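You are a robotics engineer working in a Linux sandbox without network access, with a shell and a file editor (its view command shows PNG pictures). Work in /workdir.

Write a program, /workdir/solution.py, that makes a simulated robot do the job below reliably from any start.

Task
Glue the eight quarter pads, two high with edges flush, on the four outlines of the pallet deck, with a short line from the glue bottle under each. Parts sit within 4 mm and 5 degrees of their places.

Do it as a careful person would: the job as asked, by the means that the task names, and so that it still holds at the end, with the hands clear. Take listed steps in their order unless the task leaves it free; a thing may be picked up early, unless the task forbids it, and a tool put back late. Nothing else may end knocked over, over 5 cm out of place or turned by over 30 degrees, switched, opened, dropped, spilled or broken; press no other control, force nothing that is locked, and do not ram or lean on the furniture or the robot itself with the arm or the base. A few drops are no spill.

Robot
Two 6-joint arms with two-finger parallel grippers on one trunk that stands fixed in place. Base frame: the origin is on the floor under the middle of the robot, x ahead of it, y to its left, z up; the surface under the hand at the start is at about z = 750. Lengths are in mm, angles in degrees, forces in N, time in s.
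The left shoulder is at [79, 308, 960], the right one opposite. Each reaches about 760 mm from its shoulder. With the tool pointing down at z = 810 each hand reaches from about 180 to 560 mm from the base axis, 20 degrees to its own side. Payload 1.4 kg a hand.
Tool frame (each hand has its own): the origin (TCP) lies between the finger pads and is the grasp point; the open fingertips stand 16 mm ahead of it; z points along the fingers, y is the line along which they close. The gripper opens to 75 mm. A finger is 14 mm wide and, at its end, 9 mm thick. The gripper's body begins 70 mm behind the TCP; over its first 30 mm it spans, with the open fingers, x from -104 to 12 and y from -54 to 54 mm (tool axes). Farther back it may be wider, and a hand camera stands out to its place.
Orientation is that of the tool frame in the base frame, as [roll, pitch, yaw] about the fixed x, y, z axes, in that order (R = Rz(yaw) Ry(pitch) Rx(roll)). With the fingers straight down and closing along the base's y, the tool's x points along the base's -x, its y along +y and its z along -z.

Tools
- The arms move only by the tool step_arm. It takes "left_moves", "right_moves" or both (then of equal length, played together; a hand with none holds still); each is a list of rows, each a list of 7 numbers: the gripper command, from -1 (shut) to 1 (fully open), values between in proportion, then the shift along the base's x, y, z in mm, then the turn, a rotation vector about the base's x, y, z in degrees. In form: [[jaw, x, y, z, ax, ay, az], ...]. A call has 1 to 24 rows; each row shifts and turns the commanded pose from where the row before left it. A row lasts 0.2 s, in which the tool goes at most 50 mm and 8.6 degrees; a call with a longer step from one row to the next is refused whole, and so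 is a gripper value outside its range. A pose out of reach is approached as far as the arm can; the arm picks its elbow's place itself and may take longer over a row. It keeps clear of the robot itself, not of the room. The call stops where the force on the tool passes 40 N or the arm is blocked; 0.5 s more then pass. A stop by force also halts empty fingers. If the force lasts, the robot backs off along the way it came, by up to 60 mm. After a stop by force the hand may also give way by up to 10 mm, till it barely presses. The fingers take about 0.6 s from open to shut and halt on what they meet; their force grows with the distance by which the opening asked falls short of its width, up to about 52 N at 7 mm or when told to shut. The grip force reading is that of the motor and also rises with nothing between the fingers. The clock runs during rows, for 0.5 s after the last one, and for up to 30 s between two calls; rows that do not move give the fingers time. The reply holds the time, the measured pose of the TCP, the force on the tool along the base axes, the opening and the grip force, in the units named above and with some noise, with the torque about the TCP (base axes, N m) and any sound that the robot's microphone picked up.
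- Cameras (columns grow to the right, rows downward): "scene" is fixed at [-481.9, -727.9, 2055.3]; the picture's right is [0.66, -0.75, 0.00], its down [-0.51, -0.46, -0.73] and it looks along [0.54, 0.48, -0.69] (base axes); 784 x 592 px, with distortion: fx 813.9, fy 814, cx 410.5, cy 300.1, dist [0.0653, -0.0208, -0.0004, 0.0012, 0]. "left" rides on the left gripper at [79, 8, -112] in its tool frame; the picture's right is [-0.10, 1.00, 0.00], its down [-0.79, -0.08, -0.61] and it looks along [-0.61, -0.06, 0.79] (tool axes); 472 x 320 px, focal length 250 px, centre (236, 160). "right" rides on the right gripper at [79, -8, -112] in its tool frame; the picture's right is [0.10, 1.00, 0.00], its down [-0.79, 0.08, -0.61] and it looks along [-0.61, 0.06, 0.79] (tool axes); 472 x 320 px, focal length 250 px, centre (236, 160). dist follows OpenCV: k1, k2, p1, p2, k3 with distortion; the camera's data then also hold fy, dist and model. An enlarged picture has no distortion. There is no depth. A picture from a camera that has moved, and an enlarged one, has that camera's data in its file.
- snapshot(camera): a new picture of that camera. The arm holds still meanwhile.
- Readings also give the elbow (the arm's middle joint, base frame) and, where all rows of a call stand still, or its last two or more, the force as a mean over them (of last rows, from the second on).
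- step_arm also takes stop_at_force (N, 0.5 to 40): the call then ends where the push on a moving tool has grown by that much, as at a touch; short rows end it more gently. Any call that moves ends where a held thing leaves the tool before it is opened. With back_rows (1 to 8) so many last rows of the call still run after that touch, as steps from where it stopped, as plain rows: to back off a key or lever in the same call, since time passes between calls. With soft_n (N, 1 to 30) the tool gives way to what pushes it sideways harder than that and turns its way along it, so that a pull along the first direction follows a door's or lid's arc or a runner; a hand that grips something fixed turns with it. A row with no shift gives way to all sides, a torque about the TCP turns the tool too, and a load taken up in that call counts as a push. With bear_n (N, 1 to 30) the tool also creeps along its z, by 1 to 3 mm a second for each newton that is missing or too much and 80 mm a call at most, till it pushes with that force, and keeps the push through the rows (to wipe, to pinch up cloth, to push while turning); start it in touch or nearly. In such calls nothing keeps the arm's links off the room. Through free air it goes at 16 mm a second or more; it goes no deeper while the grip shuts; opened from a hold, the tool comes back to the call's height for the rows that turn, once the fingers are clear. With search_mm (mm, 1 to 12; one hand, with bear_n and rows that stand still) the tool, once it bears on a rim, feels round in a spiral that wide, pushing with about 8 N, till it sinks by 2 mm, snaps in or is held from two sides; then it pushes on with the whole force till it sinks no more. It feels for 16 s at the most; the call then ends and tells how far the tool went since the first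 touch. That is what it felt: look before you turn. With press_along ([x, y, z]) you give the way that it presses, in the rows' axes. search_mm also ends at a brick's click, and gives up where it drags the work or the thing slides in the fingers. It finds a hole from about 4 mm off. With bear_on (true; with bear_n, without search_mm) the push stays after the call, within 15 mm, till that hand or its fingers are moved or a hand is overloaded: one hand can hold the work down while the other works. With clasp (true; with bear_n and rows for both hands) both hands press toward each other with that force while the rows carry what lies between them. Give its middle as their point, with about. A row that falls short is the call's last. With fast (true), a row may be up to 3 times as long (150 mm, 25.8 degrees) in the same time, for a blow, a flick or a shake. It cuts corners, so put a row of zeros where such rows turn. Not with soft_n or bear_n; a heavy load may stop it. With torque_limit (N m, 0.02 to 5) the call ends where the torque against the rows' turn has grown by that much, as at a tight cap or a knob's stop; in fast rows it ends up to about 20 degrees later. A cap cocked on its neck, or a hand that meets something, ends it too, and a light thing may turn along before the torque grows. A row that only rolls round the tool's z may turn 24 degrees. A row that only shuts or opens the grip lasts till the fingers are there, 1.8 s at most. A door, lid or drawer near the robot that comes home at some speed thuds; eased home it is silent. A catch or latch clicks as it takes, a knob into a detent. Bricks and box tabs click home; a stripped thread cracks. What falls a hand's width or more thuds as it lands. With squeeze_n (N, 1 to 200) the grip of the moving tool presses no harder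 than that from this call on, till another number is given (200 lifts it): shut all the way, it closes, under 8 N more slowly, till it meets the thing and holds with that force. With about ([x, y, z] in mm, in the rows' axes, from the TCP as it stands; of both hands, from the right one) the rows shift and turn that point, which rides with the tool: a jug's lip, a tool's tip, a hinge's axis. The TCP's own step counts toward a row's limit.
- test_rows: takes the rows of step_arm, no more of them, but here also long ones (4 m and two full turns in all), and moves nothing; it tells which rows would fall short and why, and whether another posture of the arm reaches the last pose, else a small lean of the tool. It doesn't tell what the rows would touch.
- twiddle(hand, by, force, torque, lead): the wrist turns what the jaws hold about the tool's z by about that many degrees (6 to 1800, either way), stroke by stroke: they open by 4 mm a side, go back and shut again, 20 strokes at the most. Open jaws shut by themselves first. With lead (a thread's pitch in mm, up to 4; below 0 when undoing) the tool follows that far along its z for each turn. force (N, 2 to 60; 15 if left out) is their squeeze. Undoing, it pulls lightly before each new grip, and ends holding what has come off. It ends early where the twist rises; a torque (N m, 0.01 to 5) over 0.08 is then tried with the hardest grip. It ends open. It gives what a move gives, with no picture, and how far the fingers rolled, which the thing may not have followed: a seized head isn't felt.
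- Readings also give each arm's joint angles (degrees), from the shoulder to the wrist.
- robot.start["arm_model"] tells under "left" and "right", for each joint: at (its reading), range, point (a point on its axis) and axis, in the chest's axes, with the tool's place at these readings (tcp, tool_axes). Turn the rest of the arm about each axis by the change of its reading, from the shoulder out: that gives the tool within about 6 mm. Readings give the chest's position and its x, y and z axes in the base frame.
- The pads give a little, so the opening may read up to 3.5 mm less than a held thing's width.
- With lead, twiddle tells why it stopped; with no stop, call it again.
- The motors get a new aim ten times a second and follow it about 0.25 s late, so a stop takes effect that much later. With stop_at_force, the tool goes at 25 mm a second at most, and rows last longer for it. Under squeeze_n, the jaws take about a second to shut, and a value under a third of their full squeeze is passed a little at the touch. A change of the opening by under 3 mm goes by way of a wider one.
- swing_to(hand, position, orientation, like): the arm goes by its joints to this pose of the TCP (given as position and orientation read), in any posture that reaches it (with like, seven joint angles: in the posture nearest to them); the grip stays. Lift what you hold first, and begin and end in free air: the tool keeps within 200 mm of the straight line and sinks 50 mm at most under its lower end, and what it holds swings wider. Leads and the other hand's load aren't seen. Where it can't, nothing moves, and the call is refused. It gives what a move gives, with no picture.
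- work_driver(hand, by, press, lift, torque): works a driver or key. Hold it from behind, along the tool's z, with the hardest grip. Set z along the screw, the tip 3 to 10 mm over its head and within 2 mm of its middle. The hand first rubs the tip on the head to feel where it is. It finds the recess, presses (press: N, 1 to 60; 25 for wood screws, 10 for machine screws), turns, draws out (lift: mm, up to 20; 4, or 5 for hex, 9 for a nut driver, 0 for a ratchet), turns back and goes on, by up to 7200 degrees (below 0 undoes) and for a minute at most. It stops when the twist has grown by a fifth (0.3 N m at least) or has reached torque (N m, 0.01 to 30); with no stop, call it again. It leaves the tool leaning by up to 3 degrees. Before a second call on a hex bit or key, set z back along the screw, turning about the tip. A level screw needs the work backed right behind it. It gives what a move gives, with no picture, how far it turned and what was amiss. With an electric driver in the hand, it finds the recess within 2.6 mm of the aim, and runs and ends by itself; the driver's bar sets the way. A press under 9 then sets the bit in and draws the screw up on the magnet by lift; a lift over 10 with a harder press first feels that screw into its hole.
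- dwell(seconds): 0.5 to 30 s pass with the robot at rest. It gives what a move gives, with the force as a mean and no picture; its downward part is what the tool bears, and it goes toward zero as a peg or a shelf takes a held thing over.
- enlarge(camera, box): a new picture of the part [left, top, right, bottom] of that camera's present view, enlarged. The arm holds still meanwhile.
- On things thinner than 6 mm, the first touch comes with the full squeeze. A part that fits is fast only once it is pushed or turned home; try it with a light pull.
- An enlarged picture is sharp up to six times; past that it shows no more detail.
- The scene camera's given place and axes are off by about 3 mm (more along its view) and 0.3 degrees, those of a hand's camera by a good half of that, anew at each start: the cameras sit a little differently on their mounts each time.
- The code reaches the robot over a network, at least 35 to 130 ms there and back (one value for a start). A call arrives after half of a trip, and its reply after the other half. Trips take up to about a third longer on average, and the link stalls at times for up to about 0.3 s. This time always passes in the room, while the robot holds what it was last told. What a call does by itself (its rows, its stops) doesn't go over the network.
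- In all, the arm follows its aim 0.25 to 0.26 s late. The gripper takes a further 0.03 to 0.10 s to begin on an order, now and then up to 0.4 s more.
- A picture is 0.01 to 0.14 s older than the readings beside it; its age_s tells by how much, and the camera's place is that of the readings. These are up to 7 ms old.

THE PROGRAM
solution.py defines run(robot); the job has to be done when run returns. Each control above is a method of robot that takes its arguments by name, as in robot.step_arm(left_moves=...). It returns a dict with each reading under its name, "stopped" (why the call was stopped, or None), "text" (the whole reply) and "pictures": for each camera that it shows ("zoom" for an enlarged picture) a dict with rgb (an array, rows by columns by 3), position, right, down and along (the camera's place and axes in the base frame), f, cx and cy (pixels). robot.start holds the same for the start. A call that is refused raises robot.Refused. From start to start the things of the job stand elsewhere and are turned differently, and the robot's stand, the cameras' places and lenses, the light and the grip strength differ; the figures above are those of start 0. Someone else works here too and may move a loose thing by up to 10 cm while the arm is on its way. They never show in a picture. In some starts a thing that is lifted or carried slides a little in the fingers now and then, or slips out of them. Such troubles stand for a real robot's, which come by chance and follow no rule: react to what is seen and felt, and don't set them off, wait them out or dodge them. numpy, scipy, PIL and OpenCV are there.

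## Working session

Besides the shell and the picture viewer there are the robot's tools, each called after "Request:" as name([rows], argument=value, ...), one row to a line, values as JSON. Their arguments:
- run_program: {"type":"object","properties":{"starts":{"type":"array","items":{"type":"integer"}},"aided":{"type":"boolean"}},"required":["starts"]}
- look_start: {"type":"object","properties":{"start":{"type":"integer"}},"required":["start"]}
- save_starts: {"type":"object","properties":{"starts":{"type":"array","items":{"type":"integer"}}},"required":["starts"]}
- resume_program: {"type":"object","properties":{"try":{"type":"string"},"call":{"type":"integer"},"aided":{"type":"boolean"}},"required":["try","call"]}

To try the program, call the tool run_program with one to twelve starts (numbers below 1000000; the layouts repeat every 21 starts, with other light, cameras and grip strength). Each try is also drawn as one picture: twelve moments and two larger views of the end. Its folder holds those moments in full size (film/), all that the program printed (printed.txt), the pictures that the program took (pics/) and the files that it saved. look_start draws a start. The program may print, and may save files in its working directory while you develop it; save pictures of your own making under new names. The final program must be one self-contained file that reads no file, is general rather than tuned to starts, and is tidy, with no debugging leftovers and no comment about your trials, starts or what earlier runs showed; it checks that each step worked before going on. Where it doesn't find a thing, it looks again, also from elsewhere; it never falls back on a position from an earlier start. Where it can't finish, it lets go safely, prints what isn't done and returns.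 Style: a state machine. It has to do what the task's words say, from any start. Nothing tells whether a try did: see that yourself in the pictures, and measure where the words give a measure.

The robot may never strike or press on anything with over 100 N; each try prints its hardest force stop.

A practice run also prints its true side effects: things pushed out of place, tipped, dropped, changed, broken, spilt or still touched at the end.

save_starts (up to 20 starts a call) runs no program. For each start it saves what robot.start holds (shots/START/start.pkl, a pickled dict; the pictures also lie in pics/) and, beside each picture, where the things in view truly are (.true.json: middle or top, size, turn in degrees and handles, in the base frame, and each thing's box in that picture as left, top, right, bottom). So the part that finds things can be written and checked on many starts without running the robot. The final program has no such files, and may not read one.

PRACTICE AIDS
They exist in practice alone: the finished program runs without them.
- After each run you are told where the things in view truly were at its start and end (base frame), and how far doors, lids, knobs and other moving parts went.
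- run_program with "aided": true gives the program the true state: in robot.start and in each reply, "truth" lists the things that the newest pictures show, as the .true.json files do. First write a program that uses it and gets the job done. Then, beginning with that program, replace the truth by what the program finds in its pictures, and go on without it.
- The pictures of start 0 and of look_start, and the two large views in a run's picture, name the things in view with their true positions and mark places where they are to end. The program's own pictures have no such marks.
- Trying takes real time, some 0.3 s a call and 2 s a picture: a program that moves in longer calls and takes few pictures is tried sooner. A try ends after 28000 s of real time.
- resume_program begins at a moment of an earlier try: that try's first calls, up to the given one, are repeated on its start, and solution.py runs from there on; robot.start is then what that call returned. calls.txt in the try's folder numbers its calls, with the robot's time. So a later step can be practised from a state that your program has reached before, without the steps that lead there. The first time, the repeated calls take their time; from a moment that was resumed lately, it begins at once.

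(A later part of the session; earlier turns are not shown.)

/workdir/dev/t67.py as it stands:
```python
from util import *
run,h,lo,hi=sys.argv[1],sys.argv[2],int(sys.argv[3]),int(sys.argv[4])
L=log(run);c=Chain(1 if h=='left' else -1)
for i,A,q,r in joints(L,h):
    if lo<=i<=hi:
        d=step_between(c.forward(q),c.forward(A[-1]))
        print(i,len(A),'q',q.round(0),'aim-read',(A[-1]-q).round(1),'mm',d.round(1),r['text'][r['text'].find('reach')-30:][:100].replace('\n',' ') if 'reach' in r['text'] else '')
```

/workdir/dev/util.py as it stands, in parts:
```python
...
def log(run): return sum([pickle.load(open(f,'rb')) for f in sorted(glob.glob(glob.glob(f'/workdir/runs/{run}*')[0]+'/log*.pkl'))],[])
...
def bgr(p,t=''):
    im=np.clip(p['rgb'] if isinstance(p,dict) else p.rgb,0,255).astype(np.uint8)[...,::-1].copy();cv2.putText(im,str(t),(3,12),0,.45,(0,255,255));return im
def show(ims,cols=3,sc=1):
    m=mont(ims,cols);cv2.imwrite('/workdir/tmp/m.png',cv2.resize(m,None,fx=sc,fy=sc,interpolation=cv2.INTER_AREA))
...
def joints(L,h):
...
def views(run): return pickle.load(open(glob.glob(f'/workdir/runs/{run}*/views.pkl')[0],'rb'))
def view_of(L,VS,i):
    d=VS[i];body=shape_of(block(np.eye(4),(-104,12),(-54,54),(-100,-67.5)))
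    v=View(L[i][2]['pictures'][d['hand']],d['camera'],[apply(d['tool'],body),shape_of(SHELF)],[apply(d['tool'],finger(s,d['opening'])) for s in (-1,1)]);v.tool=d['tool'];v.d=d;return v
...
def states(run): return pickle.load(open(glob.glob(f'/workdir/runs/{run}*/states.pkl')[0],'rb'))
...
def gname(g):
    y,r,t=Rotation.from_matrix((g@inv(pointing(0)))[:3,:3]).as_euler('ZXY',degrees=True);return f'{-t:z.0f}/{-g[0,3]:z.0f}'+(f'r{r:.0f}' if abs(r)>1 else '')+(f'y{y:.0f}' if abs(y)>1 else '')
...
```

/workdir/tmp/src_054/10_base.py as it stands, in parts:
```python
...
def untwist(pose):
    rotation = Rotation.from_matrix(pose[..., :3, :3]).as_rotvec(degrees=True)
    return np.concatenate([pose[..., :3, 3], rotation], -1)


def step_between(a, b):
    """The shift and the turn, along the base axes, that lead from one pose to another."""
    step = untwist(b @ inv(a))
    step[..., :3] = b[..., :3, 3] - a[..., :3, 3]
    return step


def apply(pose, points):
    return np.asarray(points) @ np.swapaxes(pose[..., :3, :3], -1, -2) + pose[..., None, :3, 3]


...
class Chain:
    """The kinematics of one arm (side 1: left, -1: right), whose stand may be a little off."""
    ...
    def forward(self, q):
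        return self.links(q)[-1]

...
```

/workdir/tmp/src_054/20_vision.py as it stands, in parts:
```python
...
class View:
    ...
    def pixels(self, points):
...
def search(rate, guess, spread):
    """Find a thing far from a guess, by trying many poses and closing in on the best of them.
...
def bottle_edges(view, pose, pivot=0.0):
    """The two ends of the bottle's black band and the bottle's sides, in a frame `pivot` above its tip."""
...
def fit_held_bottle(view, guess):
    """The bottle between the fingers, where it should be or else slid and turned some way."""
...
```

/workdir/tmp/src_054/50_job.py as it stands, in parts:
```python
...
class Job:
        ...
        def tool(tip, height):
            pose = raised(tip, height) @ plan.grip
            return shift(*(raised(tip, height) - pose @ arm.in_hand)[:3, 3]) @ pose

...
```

```bash
cd /workdir/dev; timeout 100 python t67.py 054_start120 left 1 440 | awk 'NR%4==0 || ($1>180 && $1<345)' | cut -c1-200 | head -120; grep RESYNC ../runs/054_start120/trace.txt | head -3
```

```text
7 8 q [ -27.   18.   92.   79.   62. -108.] aim-read [-0.2  0.2  0.9 -0.6 -0.5 -0.2] mm [-1.2 -1.3 -4.5 -0.7  0.1  0.1] 
14 17 q [ 24.  32.  74.  82. 105. -69.] aim-read [-0.2  0.5 -0.2  0.1 -0.1 -0.2] mm [ 0.7  1.  -2.1  0.1  0.4  0. ] 
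38 6 q [  2.  18. 101.  33.  92.  -1.] aim-read [-0.1  0.6 -0.7 -0.4  0.4  0.6] mm [ 4.6  1.4  0.2  0.1 -0.5  0.8] 
46 8 q [35. 42. 64. 45. 94.  2.] aim-read [-0.3  1.  -0.8 -0.1  0.2  0. ] mm [ 4.1  0.7 -3.9  0.1 -0.   0.4] 
58 19 q [18. 35. 83. 24. 89. -6.] aim-read [ 0.2  0.4  0.9 -0.5 -0.1 -0.2] mm [-3.5 -1.  -8.3  0.3  0.7 -0.4] 
64 12 q [ -5.  14. 117.  10.  88.  -8.] aim-read [-0.1  0.8 -0.3 -1.3 -0.2 -0.1] mm [ 5.2  0.9 -1.8 -0.  -0.7 -0.1] 
69 7 q [  5.  14. 118.  10.  94.   0.] aim-read [ 0.2 -1.2 -1.3 -0.1 -0.3  0.3] mm [ 9.  -3.1 16.4 -0.6 -2.5 -0.1] 
74 3 q [ 25.  25. 106.  10.  88.  -7.] aim-read [-0.1 -1.4  0.  -0.4 -0.2  0.3] mm [ 3.5 -1.4 11.9 -1.  -1.5  0.2] 
78 6 q [ 17.  20. 109.  13.  83. -13.] aim-read [-0.4 -1.4 -1.  -0.3  0.4 -0.5] mm [ 9.7  1.9 17.3 -0.2 -2.8  0.2] 
83 3 q [ -5.  -9. 147.   5.  95.   0.] aim-read [ 0.1 -0.2 -1.1 -0.1  0.1 -0.4] mm [ 7.5  0.7  7.3  0.5 -1.3 -0.4] 
87 10 q [ 35.   1. 132.   9.  94.   1.] aim-read [ 0.4  0.7 -0.1 -1.6 -0.  -0.4] mm [ 3.3 -4.9 -0.7 -0.3 -0.9 -0.7] 
92 8 q [ 24.  -5. 138.   8.  87.  -8.] aim-read [ 0.1 -0.8 -1.2 -0.3  0.6 -0.1] mm [ 9.  -2.4 12.2 -0.4 -2.4  0.2] 
97 3 q [17. 40. 69. 30. 89. -5.] aim-read [-0.2 -1.3 -0.7 -0.7 -0.3 -0.3] mm [ 6.1  0.  18.5 -0.8 -2.6 -0.2] 
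102 2 q [18. 44. 79. 16. 90. -5.] aim-read [ 0.2  0.8  0.  -0.1  0.1 -0.2] mm [-1.7 -0.7 -7.7  0.4  0.7 -0.3] 
109 8 q [ -0.  11. 109.  62.  91. -19.] aim-read [-0.2 -0.9  0.8 -0.2  0.1 -0.4] mm [-2.6  1.5  1.   0.1 -0.3 -0.2] 
117 5 q [ 48.  60.  54.  51.  80. -37.] aim-read [-0.1  1.2 -0.3  0.  -0.2 -0.4] mm [-0.7  1.9 -9.5  0.6  0.7 -0.3] 
123 9 q [ 19.  43.  77.  55.  72. -74.] aim-read [-0.  -1.3  1.3 -0.6 -0.5  0.1] mm [-2.4 -0.5  4.  -0.6 -0.4  0.1] 
129 2 q [ 19.  45.  82.  46.  72. -73.] aim-read [ 0.1 -0.3 -0.1  0.1  0.   0.1] mm [ 0.5 -1.2  2.3 -0.1 -0.2 -0. ] 
133 2 q [ 19.  46.  82.  46.  72. -74.] aim-read [ 0.1  1.  -0.  -0.3  0.1  0.2] mm [-1.7  0.2 -7.1  0.3  0.6  0.1] 
141 2 q [ 19.  47.  82.  47.  72. -74.] aim-read [ 0.2  1.4  0.9 -0.7  0.4  0.2] mm [ -6.8   2.2 -14.1   0.9   1.4   0. ] 
147 5 q [-43.  35. 100.  47.  91.  39.] aim-read [-0.2  1.1 -0.  -0.2  0.5 -0.2] mm [-3.3  0.7 -6.3 -0.2  0.9 -0. ] 
152 6 q [-43.  39. 101.  41.  91.  39.] aim-read [-0.2  1.  -0.1  0.  -0.2  0.3] mm [-1.9 -1.6 -5.1 -0.8  0.5  0.4] 
158 7 q [ -9.  22. 123.  37.  91.  77.] aim-read [-0.1  0.2  0.7 -0.4  0.3 -0.4] mm [-4.3  0.9 -3.4  0.2  0.5 -0.2] 
163 2 q [ -9.  22. 123.  37.  91.  77.] aim-read [-0.   0.6  0.2 -0.4 -0.5  0.1] mm [-1.  -1.5 -3.3 -0.6  0.3  0.1] 
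171 2 q [ -9.  24. 123.  37.  91.  77.] aim-read [ 0.   0.6  0.3 -0.2  0.2  0.2] mm [-3.  -0.3 -3.8  0.1  0.7  0.1] 
178 7 q [-21.  58.  64.  51.  86. -34.] aim-read [-0.1  0.7  0.7 -0.7 -0.3  0.2] mm [-3.4 -1.4 -8.9 -0.6  0.6  0.3] 
182 14 q [ 32.  23. 109.  44.  82. -61.] aim-read [ 0.1 -0.7  0.3 -0.3 -0.1 -0.4] mm [ 0.4 -1.6  2.8 -0.5 -0.6 -0.6] 
184 7 q [ 32.  28. 112.  35.  82. -61.] aim-read [ 0.1  0.4  0.5 -0.4  0.3  0.2] mm [-2.2  1.4 -4.   0.5  0.3  0. ] 
186 2 q [ 32.  28. 112.  36.  82. -61.] aim-read [-0.1 -0.3 -0.1  0.1  0.2 -0.3] mm [ 1.3  0.8  1.7  0.1 -0.3 -0.2] 
187 2 q [ 32.  28. 112.  36.  82. -61.] aim-read [-0.1  0.6 -0.1 -0.2 -0.  -0.2] mm [-0.   0.8 -3.5  0.2  0.3 -0.1] 
188 2 q [ 32.  29. 112.  36.  82. -61.] aim-read [-0.2  0.5  0.  -0.1  0.  -0.2] mm [-0.3  1.4 -2.9  0.2  0.3 -0.1] 
190 3 q [ 32.  29. 112.  35.  82. -61.] aim-read [-0.1  0.8 -0.   0.1 -0.  -0.3] mm [-1.8  2.2 -4.7  0.5  0.8 -0.1] 
193 2 q [ 32.  29. 112.  35.  82. -61.] aim-read [-0.   1.4  0.2  0.2 -0.1 -0.3] mm [-5.1  3.3 -8.3  0.9  1.5 -0.2] 
195 2 q [ 32.  29. 112.  35.  82. -61.] aim-read [-0.1  1.2  0.3  0.1 -0.1 -0.3] mm [-4.9  3.3 -7.9  0.8  1.4 -0.2] 
196 6 q [ 32.  22. 107.  47.  82. -61.] aim-read [-0.4 -0.5 -0.6 -0.1  0.1 -0.3] mm [ 5.8  0.   5.4 -0.5 -1.1  0.1] 
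198 18 q [-37.   1. 110.  57.  86. -25.] aim-read [-0.4 -0.9  0.6  0.2  0.2  0.2] mm [-4.3 -0.3  1.6  0.1 -0.   0.7] 
200 8 q [-23.  22.  95.  35.  87. -10.] aim-read [ 0.2  0.8 -0.5 -0.9  0.3  0.1] mm [ 5.4  1.6 -2.   0.4 -0.5  0.1] 
202 8 q [ -5.  20.  98.  35.  81. -21.] aim-read [ 0.1 -0.6 -0.1  0.3 -0.3 -0.7] mm [-0.  -1.5  4.3  0.  -0.5 -0.9] 
204 11 q [ 46.  24.  80.  62.  87. -18.] aim-read [ 0.2  0.3  0.7 -0.4  0.5  0.2] mm [-1.2  1.2 -5.2  0.8  0.2  0.1] 
206 8 q [35. 42. 64. 45. 94.  1.] aim-read [-0.5  0.6 -0.4 -0.2  0.2  0.3] mm [ 4.4  3.1 -2.9  0.  -0.   0.8] 
208 10 q [ 73.  40.  72.  52. 116.  51.] aim-read [ 0.5  0.5 -1.5  1.6  0.9  0.7] mm [-1.7 -1.1  3.2  0.4 -0.6  0.3] 
209 3 q [ 74.  42.  69.  53. 117.  52.] aim-read [ 0.4  1.4 -1.9  1.5  0.6  0.6] mm [-1.9 -2.1 -2.2  0.8 -0.2  0.2] 
211 15 q [18. 33. 85. 23. 90. -5.] aim-read [-0.   1.1  0.7 -0.4 -0.4 -0.3] mm [ -3.2   0.3 -13.2   0.3   1.4  -0.5] 
213 8 q [18. 45. 77. 20. 90. -5.] aim-read [ 0.4  1.3 -1.3 -0.2  0.2  0.4] mm [ 3.5 -5.2 -3.7 -0.2 -0.2  0. ] 
214 3 q [18. 46. 76. 21. 90. -5.] aim-read [-0.2  0.9 -0.9  0.6 -0.4 -0.2] mm [ 0.6  0.3 -4.2 -0.1  0.6 -0.2] 
215 3 q [18. 46. 75. 21. 89. -5.] aim-read [-0.1 -0.6 -0.7  0.1 -0.1  0.4] mm [ 4.3 -0.9 10.2 -0.7 -1.1  0.3] 
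216 3 q [17. 46. 75. 21. 89. -5.] aim-read [-0.1 -0.7 -0.4 -0.6  0.6 -0.2] mm [ 5.9  1.  10.6  0.1 -1.8  0.3] 
217 2 q [18. 46. 75. 20. 90. -6.] aim-read [-0.1 -0.6 -0.5 -0.2  0.3 -0.1] mm [ 4.8  0.7  9.9 -0.1 -1.4  0.2] 
218 11 q [17. 43. 63. 35. 89. -6.] aim-read [-0.1 -2.  -0.1 -1.2 -0.1 -0.1] mm [ 5.4 -1.1 22.8 -1.  -3.2 -0.1] 
220 11 q [ -5.  16. 114.  11.  88.  -7.] aim-read [ 0.1  0.7  0.2 -1.3  0.1 -0.1] mm [ 2.9 -0.1 -3.7  0.2 -0.4 -0.1] 
222 6 q [ -5.  19. 116.   7.  89.  -7.] aim-read [-0.2  0.2 -0.2 -1.2  0.2 -0.2] mm [ 5.4  2.5  2.3  0.4 -1.2  0.2] 
223 3 q [ -5.  19. 115.   9.  88.  -7.] aim-read [-0.2  0.2 -0.7 -1.1 -0.3 -0.1] mm [ 7.6  1.2  4.8  0.  -1.6 -0.1] 
224 24 q [  1.  19. 116.   7.  94.  -3.] aim-read [ 0.9  1.4  1.6  1.7 -1.6  1.4] mm [-19.3 -12.2 -22.   -2.    4.7  -0.7] 
225 12 q [  4.  20. 116.   8.  97.  -1.] aim-read [ 0.9  2.6  0.9  2.7 -2.7  1.6] mm [-21.9 -14.1 -28.2  -2.6   6.3  -1.2] 
226 7 q [  5.  17. 114.  11.  94.  -0.] aim-read [ 0.4 -1.3 -1.3 -0.1 -0.5  0.6] mm [ 9.3 -5.6 17.6 -1.  -2.7 -0.2] 
227 11 q [18. 42. 64. 34. 89. -6.] aim-read [ 0.4  0.7 -0.7 -0.9 -0.2 -0.1] mm [ 3.8 -6.4 -0.1 -0.4 -0.8 -0.7] 
229 3 q [18. 42. 65. 33. 89. -5.] aim-read [ 0.5 -1.3 -0.  -1.5  0.5  0.5] mm [ 4.4 -5.8 16.1 -0.8 -2.7  0.1] 
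230 7 q [18. 43. 71. 25. 90. -5.] aim-read [ 0.3  0.2  0.3 -1.5  0.3 -0.2] mm [ 3.1 -2.9 -0.4 -0.  -1.1 -0.2] 
231 3 q [18. 43. 72. 25. 89. -5.] aim-read [-0.1 -1.4 -0.2 -1.   0.1  0.4] mm [ 6.  -0.4 17.3 -1.  -2.4  0.5] 
232 3 q [18. 43. 72. 25. 90. -5.] aim-read [-0.2 -1.6 -1.3 -0.1  0.3 -0.3] mm [ 8.2  0.4 24.5 -0.5 -3.   0.2] 
233 3 q [18. 43. 71. 26. 89. -5.] aim-read [-0.1 -1.8 -0.7 -0.8 -0.2 -0.1] mm [ 7.7 -1.4 23.7 -1.  -3.2 -0.1] 
234 9 q [18. 45. 77. 18. 89. -5.] aim-read [ 0.3  0.6  0.4 -1.2 -0.1  0.3] mm [ 0.2 -3.8 -5.4 -0.3 -0.1 -0.2] 
236 2 q [18. 45. 78. 17. 89. -5.] aim-read [ 0.3  0.6 -0.2 -0.  -0.1  0.3] mm [-1.1 -3.3 -4.5 -0.1  0.4 -0.1] 
237 8 q [17. 33. 87. 20. 89. -5.] aim-read [-0.2 -1.2  0.9  0.1 -0.2 -0.2] mm [-3.1  2.6  4.7 -0.  -0.2 -0.1] 
239 9 q [ -0.  17. 104.  46.  91.  -3.] aim-read [-0.4 -1.3  0.7  0.5  0.3  0. ] mm [-4.7  3.1  4.2  0.3 -0.1  0.5] 
241 15 q [ 60.  60.  46.  55.  86. -16.] aim-read [ 0.4  1.1 -1.   0.3 -0.2 -0.3] mm [-3.2 -3.  -5.   0.2  0.2 -0.8] 
243 5 q [ 61.  62.  49.  50.  87. -16.] aim-read [ 0.5  1.   0.1 -0.1  0.2 -0.1] mm [-4.6  0.6 -9.9  1.   0.3 -0.5] 
244 3 q [ 61.  62.  49.  52.  87. -16.] aim-read [ 0.3 -0.6  0.6 -0.3  0.1  0.3] mm [-2.5 -1.2  2.5 -0.2 -0.1  0. ] 
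246 7 q [ 61.  65.  52.  45.  86. -16.] aim-read [-0.2  0.3  0.7 -1.  -0.4 -0.5] mm [ 1.3  1.  -5.2 -0.2  0.1 -0.3] 
247 3 q [ 61.  64.  53.  45.  87. -16.] aim-read [-0.2 -1.1  0.3 -0.2  0.2 -0.5] mm [ 3.7 -1.6  9.1 -0.8 -0.8 -0.2] 
248 2 q [ 60.  64.  53.  45.  87. -16.] aim-read [-0.1 -1.   0.1 -0.1  0.2 -0.2] mm [ 3.4 -2.   9.  -0.8 -0.8  0. ] 
249 6 q [ 61.  61.  45.  55.  87. -16.] aim-read [ 0.4 -1.4 -0.5  0.4  0.2  0.2] mm [-1.7 -4.9 14.5 -1.2 -0.8 -0.2] 
251 24 q [  4.  38.  82.  64. 111.  90.] aim-read [-0.2 -1.1  0.2  0.2  0.3  0.5] mm [ 0.4  2.4  6.6  0.3 -0.9  0.7] 
252 2 q [  4.  39.  84.  61. 111.  90.] aim-read [-0.2  1.  -0.1  0.2  0.3  0.4] mm [-2.1  2.4 -6.4  0.4  1.   0.5] 
254 7 q [  3.  43.  87.  53. 111.  89.] aim-read [-0.2  0.5  0.3 -0.2  0.5 -0.3] mm [-2.6  3.  -4.8  0.5  0.7 -0.1] 
256 2 q [  3.  43.  87.  53. 111.  90.] aim-read [-0.  -0.1 -0.2 -0.2  0.6  0. ] mm [ 3.   1.7  2.1  0.6 -0.7 -0. ] 
257 2 q [  3.  43.  87.  53. 112.  90.] aim-read [-0.1 -0.2 -0.2 -0.4  0.5  0. ] mm [ 3.4  1.7  2.2  0.4 -0.8  0.1] 
258 2 q [  4.  43.  87.  53. 112.  90.] aim-read [-0.1  0.9 -0.2 -0.4  0.2 -0. ] mm [ 0.5  1.4 -5.7  0.2  0.3  0.1] 
259 2 q [  4.  43.  87.  52. 112.  90.] aim-read [-0.2  0.9 -0.3 -0.   0.3 -0. ] mm [-1.   2.2 -5.5  0.4  0.7  0.1] 
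260 2 q [  4.  43.  87.  53. 112.  90.] aim-read [-0.1  0.5 -0.3  0.3  0.2 -0. ] mm [-1.1  1.4 -2.   0.2  0.5  0.1] 
262 2 q [  3.  43.  86.  53. 112.  90.] aim-read [-0.1  0.4 -0.1 -0.5 -0.2 -0. ] mm [ 1.4 -0.3 -2.9 -0.2 -0.1  0. ] 
263 2 q [  4.  44.  86.  53. 112.  90.] aim-read [-0.1  0.8 -0.1 -0.5 -0.5 -0. ] mm [ 0.1 -0.6 -5.4 -0.5  0.3  0.1] 
264 2 q [  3.  44.  86.  53. 111.  90.] aim-read [-0.   0.3 -0.1 -0.2 -0.2 -0. ] mm [ 0.3 -0.4 -1.8 -0.2  0.1  0. ] 
265 3 q [  3.  44.  86.  53. 111.  89.] aim-read [-0.1  1.2 -0.1  0.1 -0.1  0.1] mm [-3.5  0.4 -8.2  0.   1.2  0.1] 
268 2 q [  3.  44.  86.  53. 111.  89.] aim-read [-0.1  1.7  0.4 -0.2 -0.3  0.1] mm [ -7.1   0.2 -13.2  -0.1   1.9   0.2] 
270 2 q [  3.  45.  86.  53. 111.  89.] aim-read [-0.1  1.1  0.8 -0.4 -0.3  0.1] mm [ -6.2  -0.1 -10.2  -0.2   1.4   0.2] 
271 6 q [  3.  40.  80.  64. 111.  90.] aim-read [-0.2 -1.4  0.2 -0.3 -0.2 -0.4] mm [ 2.5  0.6  9.  -0.3 -1.3 -0.2] 
273 16 q [-59. -15. 109.  68.  93.  -3.] aim-read [-0.6 -0.4  0.2  0.4 -0.7 -0.9] mm [-2.5 -2.1  0.  -0.4 -0.2 -0.4] 
274 3 q [-59. -15. 108.  68.  92.  -3.] aim-read [-0.4  0.9 -1.2  0.5 -0.3 -0.3] mm [ 0.6  2.7  2.1 -0.3 -0.  -0. ] 
292 16 q [ -2.  60.  51.  45. 118.  54.] aim-read [ 0.3 -0.6  2.  -1.7  0.4  0.3] mm [-0.9 -1.9 -3.2  0.3 -0.4  0.1] 
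293 3 q [ -2.  59.  55.  42. 118.  54.] aim-read [ 0.2 -2.   1.5 -1.1  0.2 -0.4] mm [ 1.6 -1.3 11.8  0.3 -1.4 -0.4] 
295 3 q [ -2.  60.  56.  38. 118.  55.] aim-read [ 0.2  0.9 -0.2 -0.  -0.2  0.4] mm [-0.8 -2.8 -7.7 -0.3  0.5  0.1] 
296 3 q [ -2.  60.  56.  39. 118.  55.] aim-read [ 0.2  1.  -0.5  0.6  0.4  0.3] mm [-2.3 -1.2 -7.4  0.3  1.   0.2] 
297 3 q [ -2.  60.  56.  40. 118.  54.] aim-read [ 0.2  1.2 -0.6  0.4  0.5 -0.3] mm [-2.3 -0.8 -8.3  0.5  1.2 -0.2] 
298 3 q [ -2.  61.  56.  40. 118.  55.] aim-read [ 0.2  0.9 -0.5  0.3  0.4  0.2] mm [-1.1 -0.9 -5.8  0.3  0.6  0.1] 
300 6 q [ -1.  64.  58.  35. 118.  54.] aim-read [ 0.2  0.9  0.8 -1.  -0.2 -0.4] mm [ -3.4  -2.2 -11.8  -0.1   0.9  -0.6] 
301 3 q [ -2.  64.  58.  34. 118.  54.] aim-read [-0.2 -0.7  0.2 -0.3 -0.3  0.5] mm [ 2.9  0.8  6.2 -0.4 -1.1  0.4] 
302 2 q [ -2.  64.  57.  34. 119.  55.] aim-read [-0.2 -0.7  0.3 -0.4 -0.4  0.3] mm [ 2.5  1.   5.7 -0.5 -1.   0.3] 
303 6 q [ -2.  60.  54.  43. 118.  55.] aim-read [ 0.2 -1.1 -1.5  1.4 -0.3  0.2] mm [ 4.6 -3.3 16.5 -0.4 -1.3 -0.2] 
304 15 q [-35.  19. 123.  12.  64. -29.] aim-read [-0.5  0.4  0.2  0.3 -0.6 -0.5] mm [-3.8 -0.2 -3.2 -0.7  0.3 -0.1] 
306 6 q [-35.  27. 125.   3.  65. -29.] aim-read [ 0.3  0.4  0.6 -0.6  0.6 -0.3] mm [-3.  -1.6 -4.7  0.4  0.6 -0.3] 
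307 6 q [-34.  28. 126.   1.  65. -29.] aim-read [ 0.3  1.3  0.6 -1.   0.9  0.2] mm [-3.8 -2.1 -9.5  0.1  1.2  0.3] 
308 2 q [-34.  28. 126.   0.  66. -29.] aim-read [ 0.4  0.9  0.2 -0.1  0.6  0.1] mm [-3.3 -3.2 -6.7 -0.2  1.2 -0. ] 
309 6 q [-34.  19. 123.  13.  66. -28.] aim-read [ 0.2 -1.1 -0.8  1.   0.4  0.1] mm [ 2.8  2.1  8.5  0.7 -0.4  0.1] 
311 12 q [-59. -13. 105.  70.  92.  -3.] aim-read [-0.2 -0.2 -1.   0.6  0.6  0.6] mm [-1.7  1.4  5.6  0.8 -0.   0.9] 
329 24 q [ 35.  65.  45.  26.  77. -17.] aim-read [ 0.3  2.4 -2.2  1.1 -0.2 -0.3] mm [ -2.2  -2.2 -14.1   0.8   1.   -0.6] 
330 2 q [ 35.  67.  46.  24.  77. -17.] aim-read [ 0.2  1.6 -1.1  0.4 -0.3 -0.4] mm [ -2.3  -1.7 -11.3   0.5   0.6  -0.6] 
332 3 q [ 35.  69.  45.  22.  77. -18.] aim-read [-0.4  1.1 -0.8 -0.6 -0.4 -0.1] mm [ 4.1  1.2 -5.1 -0.4 -0.2  0.1] 
334 7 q [ 35.  72.  46.  18.  76. -17.] aim-read [-0.3  0.7  1.1 -1.2 -0.2  0.5] mm [ -1.6   3.4 -12.   -0.    0.9   0.5] 
335 2 q [ 35.  72.  47.  17.  76. -17.] aim-read [-0.2  0.8  0.2 -0.  -0.   0.2] mm [-1.6  3.6 -9.6  0.4  0.9  0.3] 
336 6 q [ 35.  68.  44.  25.  77. -17.] aim-read [ 0.4 -1.  -1.3  0.8  0.3 -0.1] mm [ 1.8 -5.4 17.5 -0.6 -1.4 -0.2] 
337 24 q [-57.  10. 128.  13.  53. -49.] aim-read [-0.1  1.1  0.8 -1.1 -0.3 -0.4] mm [-1.7 -2.2 -9.  -0.6  0.3 -0.2] 
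338 3 q [-57.  15. 132.   5.  52. -50.] aim-read [ 0.   1.1  0.5 -1.2 -0.2  0. ] mm [-0.  -1.5 -6.6 -0.4  0.  -0.1] 
339 3 q [-57.  18. 130.   4.  53. -50.] aim-read [ 0.6  1.  -0.8 -0.8  0.6  0.1] mm [ 5.1  3.2 -2.   0.7  0.1 -0.2] 
341 6 q [-56.  27. 132.  -7.  54. -49.] aim-read [ 0.2  0.6  0.3 -0.2  0.4  0.3] mm [-1.8 -3.1 -5.1 -0.6  0.7  0.2] 
342 5 q [-57.  28. 132.  -8.  53. -49.] aim-read [-0.3  1.6  0.5 -0.8  0.5 -0.6] mm [ -5.9  -2.4 -11.1  -0.4   1.1   0.1] 
343 2 q [-57.  28. 132.  -8.  53. -49.] aim-read [-0.3  0.9  0.4 -0.3  0.5 -0.7] mm [-5.1 -0.9 -7.  -0.1  0.9  0.1] 
344 6 q [-56.  18. 130.   4.  53. -49.] aim-read [ 0.1 -1.  -0.7  1.  -0.1 -0.1] mm [ 2.3  2.4  7.8  0.6 -0.4 -0.2] 
347 3 q [-32.  44.  70.  40.  83. -19.] aim-read [ 0.3 -1.3  0.5 -0.7  0.2  0.6] mm [ 3.3 -1.2  9.8  0.7 -1.3  0.3] 
352 3 q [-27.  61.  67.   5. 101.  75.] aim-read [-0.2 -1.1 -0.8  0.4  0.4  0.3] mm [ 3.4  5.2 16.1  0.7 -1.3  0.6] 
 383.6 #208   RESYNC [ 0.5  1.4 -2.1  1.2  0.7  0.5] [-0.2 -0.2  0.1 -0.1 -0.  -0.2]
 523.0 #292   RESYNC [ 0.2 -1.6  2.8 -1.8  0.  -0.1] [-0.8  0.2 -0.2  0.  -0.7 -0.6]
 539.4 #304   RESYNC [ 0.1  0.  -0.9  0.7  0.8 -0.1] [-0.9  1.3 -1.6  1.6 -0.9 -0.6]
```

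```bash
cd /workdir/dev; cat > t68.py <<'EOF'
from util import *
import re,os
for D in sorted(glob.glob('/workdir/runs/04[4-9]*')+glob.glob('/workdir/runs/05*')):
    if not os.path.exists(D+'/trace.txt'): continue
    ev=[int(re.search(r'#(\d+)',l)[1]) for l in open(D+'/trace.txt') if 'RESYNC' in l]
    if not ev: continue
    run=os.path.basename(D);L=log(run)
    if any(x[0]=='skip' for x in L): continue
    for h in ('left','right'):
        c=Chain(1 if h=='left' else -1);Jn=joints(L,h)
        E=[k for k,j in enumerate(Jn) if j[0] in ev][:3]
        for k in E:
            f=lambda j:step_between(c.forward(j[2]),c.forward(j[1][-1]+0*j[2]))
            i,A,q,r=Jn[k]
            after=np.mean([f(j) for j in Jn[k+1:k+40]],0) if k+1<len(Jn) else 0;before=np.mean([f(j) for j in Jn[max(k-40,0):k]],0)
            print(run,h,i,'elbow',q[2].round(),'at',f(Jn[k]).round(1),'before',before.round(1),'after',np.round(after,1),'STOP' if any(j[3]['stopped'] or 'out of reach' in j[3]['text'] for j in Jn[:k+1]) else '')
EOF
timeout 500 python t68.py | cut -c1-220
```

```text
050_start5 left 214 elbow 86.0 at [ -5.8 -13.6   7.6  -1.2   1.3   7. ] before [-0.2 -0.8 -1.6  0.1 -1.1  0.2] after [-0.4 -1.2 -6.7 -0.8 -1.2 -0.6] STOP
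050_start5 left 223 elbow 103.0 at [-0.1  0.2 -1.8  0.1 -3.5 -1.1] before [-1.7 -1.7 -3.6  0.2 -0.8  0.5] after [ 0.4 -0.5 -5.2 -1.5 -1.1 -1. ] STOP
050_start5 left 232 elbow 64.0 at [ 4.9  1.2 -5.3 -2.6  0.4 -0.9] before [-1.6 -1.8 -3.9 -0.3 -0.7  0.3] after [ 0.1 -0.5 -5.6 -1.6 -1.  -1.1] STOP
050_start5 right 458 elbow 54.0 at [ -3.8  35.1 -14.9   2.2  -1.2   0.6] before [-1.6  1.8 -2.8  0.   0.1  0.1] after [ -3.8  43.  -11.8   2.2   0.    0.2] STOP
050_start5 right 463 elbow 113.0 at [ -3.6  41.5 -12.5  -1.1  -3.4   0.2] before [-2.   6.8 -4.8  0.4 -0.   0.1] after [ -3.6  41.1 -10.2   2.    0.5   0.1] STOP
050_start5 right 551 elbow 65.0 at [ -6.1  40.5 -21.5   2.8   1.9   0.1] before [-2.5 10.9 -6.   0.4 -0.2  0.2] after [-3.3 41.2 -9.1  2.3  0.7  0.1] STOP
050_start6 left 1875 elbow 131.0 at [ 2.8  2.  -0.4 -0.3 -0.4  0.7] before [ 1.9  0.9  3.   0.  -0.6  0.1] after [ 2.8  1.   3.   0.  -0.7  0.2] STOP
050_start6 left 1878 elbow 65.0 at [ 3.4  2.3 -8.9  0.1  1.  -0.3] before [ 1.9  1.1  3.1  0.1 -0.6  0.2] after [ 2.8  0.9  2.9 -0.  -0.7  0.3] STOP
050_start6 left 1943 elbow 138.0 at [ 0.2 -3.1 -1.4 -0.8  0.2 -0.6] before [ 2.5  0.8  3.3  0.  -0.7  0.3] after [ 1.9  1.   2.  -0.1 -0.5  0.2] STOP
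050_start6 right 1143 elbow 66.0 at [-15.2   6.8  -1.    0.6   1.    2.1] before [-13.3   5.5   0.1   0.1  -0.1   1.3] after [-17.9   7.9   1.6  -0.1  -0.7   2.1] STOP
050_start6 right 1201 elbow 47.0 at [-16.8   8.4  -2.9  -1.5   0.9   2.3] before [-15.    6.1  -0.    0.1  -0.    1.5] after [-17.7   8.4   2.1  -0.1  -0.9   2.2] STOP
050_start6 right 1206 elbow 106.0 at [-19.9   4.1   0.3  -0.7  -1.    1.1] before [-16.2   6.7   0.3   0.1  -0.    1.6] after [-17.9   8.5   1.6  -0.2  -0.8   2.2] STOP
052_start102 right 349 elbow 46.0 at [ 0.1 -1.8  1.9  0.4 -0.2 -0.4] before [-0.9  0.  -2.3 -0.1  0.3  0.1] after [ 0.2 -0.6  0.3  0.2 -0.1  0. ] 
052_start102 right 374 elbow 136.0 at [-2.  -1.3 -1.5 -0.5 -0.1 -0.4] before [-0.5 -0.9 -2.3 -0.   0.2  0.1] after [-0.1 -2.6 -0.5 -0.3  0.1 -0.2] 
052_start110 right 418 elbow 77.0 at [ 8.3  4.5  0.4  0.2 -1.4  0.2] before [-1.4  0.3 -3.2 -0.2  0.2  0.1] after [ 2.2  0.4  9.1 -1.1 -0.6  0.8] 
052_start110 right 427 elbow 65.0 at [-0.9 -0.1 -0.9 -2.7  0.5  0.7] before [-0.8  0.4 -2.  -0.2  0.   0.1] after [ 2.9  0.4 11.4 -1.1 -1.   0.8] STOP
052_start110 right 437 elbow 74.0 at [-0.   0.3  3.8 -2.8  0.2  0.6] before [-0.1  0.6  1.1 -0.5 -0.3  0.3] after [ 2.4 -0.   9.8 -1.  -0.7  0.7] STOP
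053_start1012 left 409 elbow 35.0 at [-37.8 -29.6 -58.9  15.6 -13.3   4.5] before [-22.2 -16.8 -36.5  -6.2   8.7   0.3] after [-44.3 -31.5 -67.5  12.4 -14.    4.7] STOP
053_start1012 left 421 elbow 139.0 at [-39.5 -32.2 -66.5  11.2 -16.    4.7] before [-29.1 -22.9 -48.2  -2.3   5.1   1.4] after [-45.1 -31.4 -67.1  11.8 -13.6   4.5] STOP
054_start115 right 35 elbow 53.0 at [ 0.9 -2.1 -5.2 -0.   0.2  0.3] before [ 0.2 -0.   0.3  0.1 -0.3  0. ] after [-0.9  0.1 -2.6 -0.1  0.2  0. ] 
054_start115 right 319 elbow 62.0 at [ 4.8  3.2  2.7  0.4 -1.4  0.5] before [-1.1 -0.2 -1.4 -0.2  0.  -0. ] after [ 0.1  0.2 -1.6 -0.  -0.   0.1] 
054_start115 right 440 elbow 49.0 at [ 4.2  4.6  6.   0.6 -1.   0.5] before [-0.1  0.6  0.1 -0.  -0.2  0. ] after [ 0.2 -1.3 -1.1 -0.2 -0.  -0. ] 
054_start120 left 208 elbow 72.0 at [-1.7 -1.1  3.2  0.4 -0.6  0.3] before [-0.5  0.6 -1.2  0.   0.1  0.1] after [ 0.6 -1.2  2.1 -0.2 -0.4 -0.1] 
054_start120 left 292 elbow 51.0 at [-0.9 -1.9 -3.2  0.3 -0.4  0.1] before [-0.2 -1.   0.5 -0.3 -0.1 -0.1] after [-1.  -0.9 -2.6  0.   0.3  0. ] 
054_start120 left 304 elbow 123.0 at [-3.8 -0.2 -3.2 -0.7  0.3 -0.1] before [-0.2 -0.2  0.4 -0.1 -0.1 -0. ] after [-1.1 -0.8 -3.6  0.   0.4  0. ] 
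054_start121 left 356 elbow 48.0 at [ 0.5 -4.6 -5.9 -0.8  0.8  0.1] before [-1.1  0.6 -2.5  0.2  0.1 -0. ] after [-0.9  0.4 -1.4  0.2  0.1 -0. ] 
054_start121 left 429 elbow 46.0 at [-0.3 -1.8 -5.7 -0.3 -0.1 -0.8] before [-0.8 -0.  -2.2  0.2  0.1  0. ] after [-0.9  0.5 -0.5 -0.1  0.1  0. ] 
054_start121 left 460 elbow 107.0 at [-0.8 -2.3 -1.1 -0.3 -0.4  0.5] before [-0.9  0.4 -1.3  0.2  0.1 -0. ] after [1.8 1.6 0.9 0.1 0.2 0.2] 
054_start122 left 230 elbow 51.0 at [ 0.9  3.6 -9.2  0.1  0.9 -0.1] before [-1.6  0.  -2.5  0.1  0.3  0. ] after [-1.6  0.5 -1.9  0.2  0.4 -0. ] 
054_start122 left 254 elbow 50.0 at [-0.8 -3.1  8.9 -0.6 -0.8 -0.7] before [-1.4  0.3 -2.1  0.2  0.3  0. ] after [-1.6  0.8 -3.1  0.3  0.4 -0. ] 
054_start122 left 258 elbow 40.0 at [ -2.1   2.1 -10.3   0.2   0.7  -0.2] before [-1.  -0.  -0.9  0.1  0.2 -0. ] after [-1.6  0.9 -3.4  0.3  0.5 -0. ] 
```

```bash
cd /workdir/dev; cat t57.py; timeout 100 python t57.py 054_start118 381 387 391 398 406 416; grep -h -A1 "== take_bottle" ../runs/054*/trace.txt | grep hand | awk '{print $(NF-1),$NF}' | sort | uniq -c | sort -k3 | head -40
```

```text
from util import *
import sys
run=sys.argv[1];L=log(run);VS=views(run);ims=[]
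for i in map(int,sys.argv[2:]):
    v=view_of(L,VS,i);im=cv2.resize(bgr(v,i),None,fx=1.5,fy=1.5,interpolation=cv2.INTER_CUBIC);d=v.d
    def dd(P,c):
        for u in v.pixels(P).reshape(-1,2): cv2.circle(im,(int(((u[0]+.5)*1.5-.5)*16),int(((u[1]+.5)*1.5-.5)*16)),10,c,-1,cv2.LINE_AA,4)
    if d['in_hand'] is not None: dd(apply(v.tool@d['in_hand']@shift(z=15),rim(PAD,9.0)[0]),(0,255,0))
    for sp in d['pads']:
        if sp: dd(apply(d['deck']@sp[-1]@shift(z=15),rim(PAD,9.0)[0]),(255,0,0))
    dd(apply(d['deck'],rim(DECK,12.0)[0]),(0,0,255))
    ims.append(im)
show(ims,2)
      1 (19, 20)
      1 (26, 26)
      1 (27, 28)
      1 (28, 28)
      1 (27, 29)
      2 (28, 29)
      7 (29, 29)
      1 (26, 30)
      1 (30, 30)
      2 (28, 30)
      3 (29, 30)
      1 (30, 31)
      2 (31, 31)
      3 (32, 32)
      1 (30, 33)
      1 (31, 33)
      1 (32, 33)
      1 (33, 33)
      1 (31, 34)
      1 (32, 34)
      1 (33, 34)
      1 (17, 35)
      3 (35, 35)Traceback (most recent call last):
  File "/workdir/dev/t57.py", line 5, in <module>
    v=view_of(L,VS,i);im=cv2.resize(bgr(v,i),None,fx=1.5,fy=1.5,interpolation=cv2.INTER_CUBIC);d=v.d
  File "/workdir/dev/util.py", line 35, in view_of
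    d=VS[i];body=shape_of(block(np.eye(4),(-104,12),(-54,54),(-100,-67.5)))
      ~~^^^
KeyError: 381
```

View /workdir/tmp/m.png

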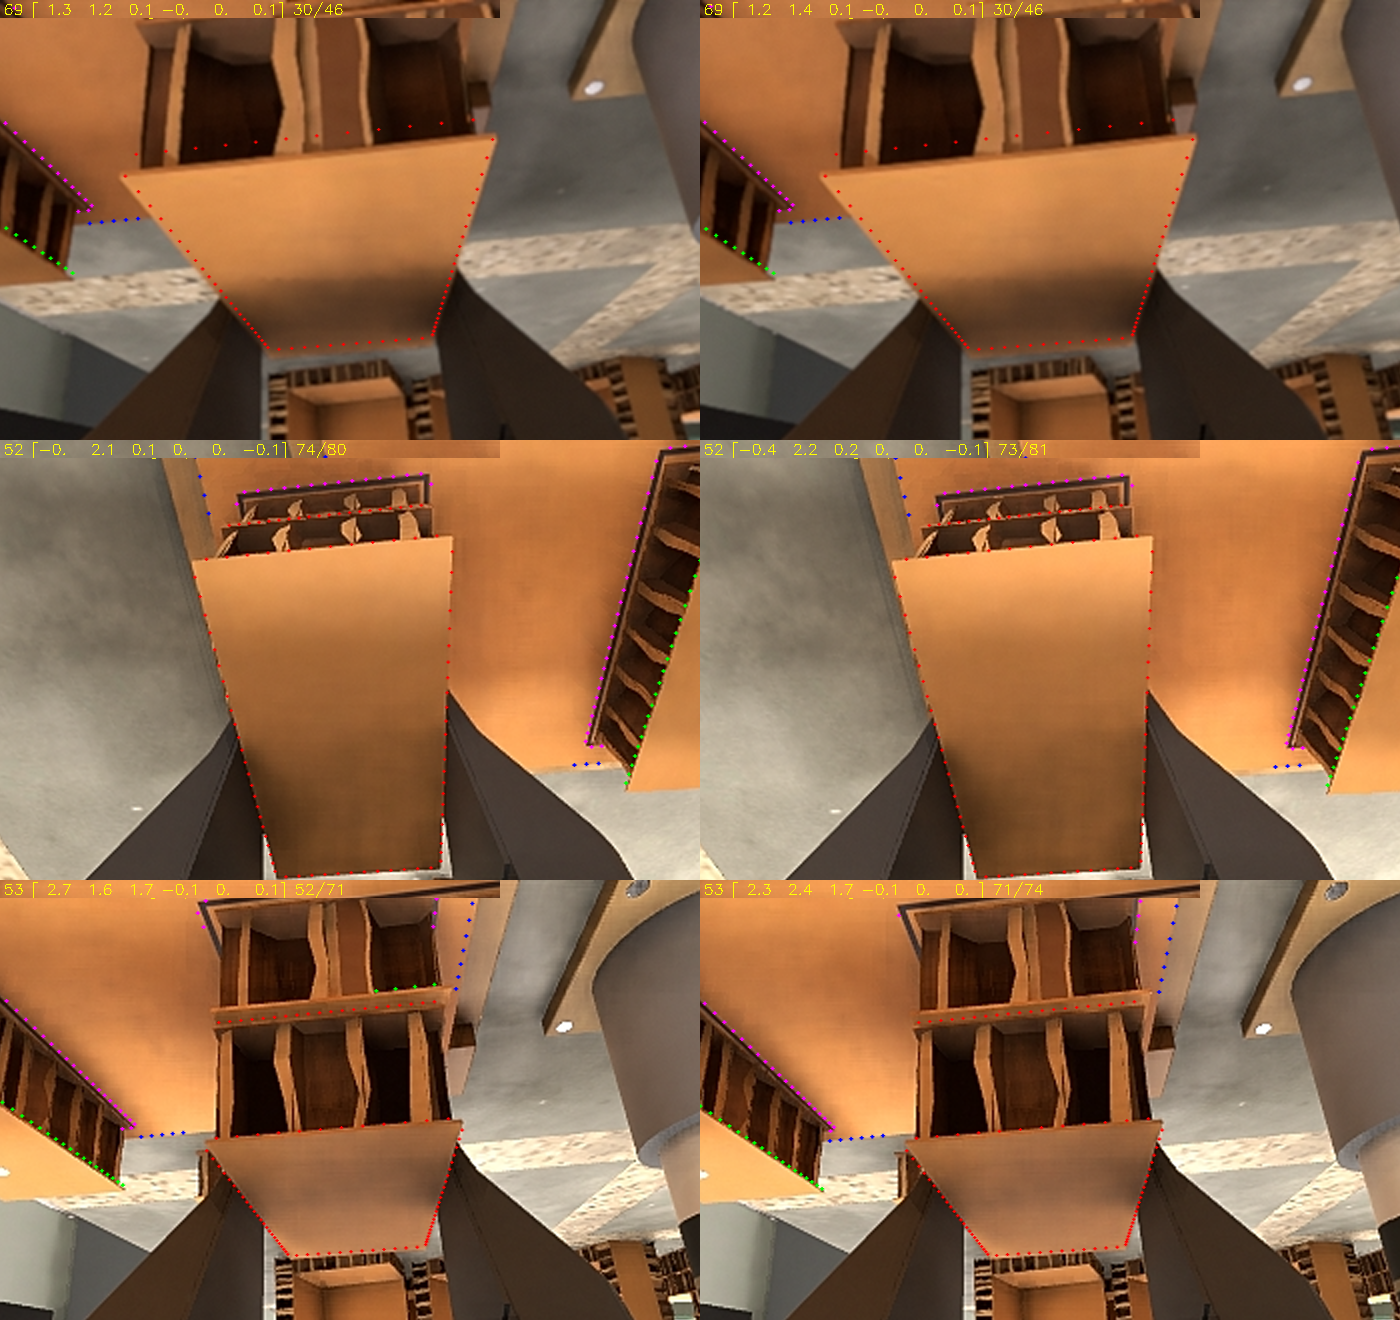

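```bash
cd /workdir/dev; cat > t69.py <<'EOF'
from util import *
run=sys.argv[1];L=log(run);VS=views(run);ims=[];ST=states(run)
for i in map(int,sys.argv[2:]):
    v=view_of(L,VS,i);im=cv2.resize(bgr(v,i),None,fx=1.4,fy=1.4,interpolation=cv2.INTER_CUBIC);d=v.d
    def dd(P,c):
        for u in v.pixels(P).reshape(-1,2): cv2.circle(im,(int(((u[0]+.5)*1.4-.5)*16),int(((u[1]+.5)*1.4-.5)*16)),18,c,-1,cv2.LINE_AA,4)
    if d['in_hand'] is not None:
        g=v.tool@d['in_hand'];f=fit_held_bottle(v,g)
        for p,c in ((g,(0,255,0)),(f and f.pose,(0,0,255))):
            if p is not None:
                for e in bottle_edges(v,p):
                    if len(e.points): dd(apply(p,e.points),c)
                dd(apply(p,[(0,0,0)]),c)
        print(i,gname(inv(d['in_hand'])),f and (untwist(inv(g)@f.pose),f.found,f.shown))
    im[cv2.resize(v.free,im.shape[1::-1],interpolation=0)==0,0]+=40
    ims.append(im)
show(ims,2)
EOF
timeout 100 python t69.py 054_start118 387 391 398 406 416 418
```

```text
387 49/4 (array([ 17.22,  -0.18,   4.55,  -0.12, -10.56,  -0.03]), 20, 22)
391 38/6 (array([ 5.95,  0.42,  1.55,  0.29, -4.28, -0.02]), 20, 22)
398 34/6 (array([-21.11,   0.81,  -0.61,  -0.03,  11.78,  -0.  ]), 18, 20)
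406 46/2 (array([-7.74, -0.37, -0.86, -0.31,  5.09,  0.03]), 19, 20)
416 50/0 (array([-3.1 , -0.06, -0.11,  0.08,  1.03, -0.  ]), 29, 29)
418 51/-2 (array([ 2.01, -0.58,  0.27, -0.16, -1.06,  0.  ]), 25, 29)
```

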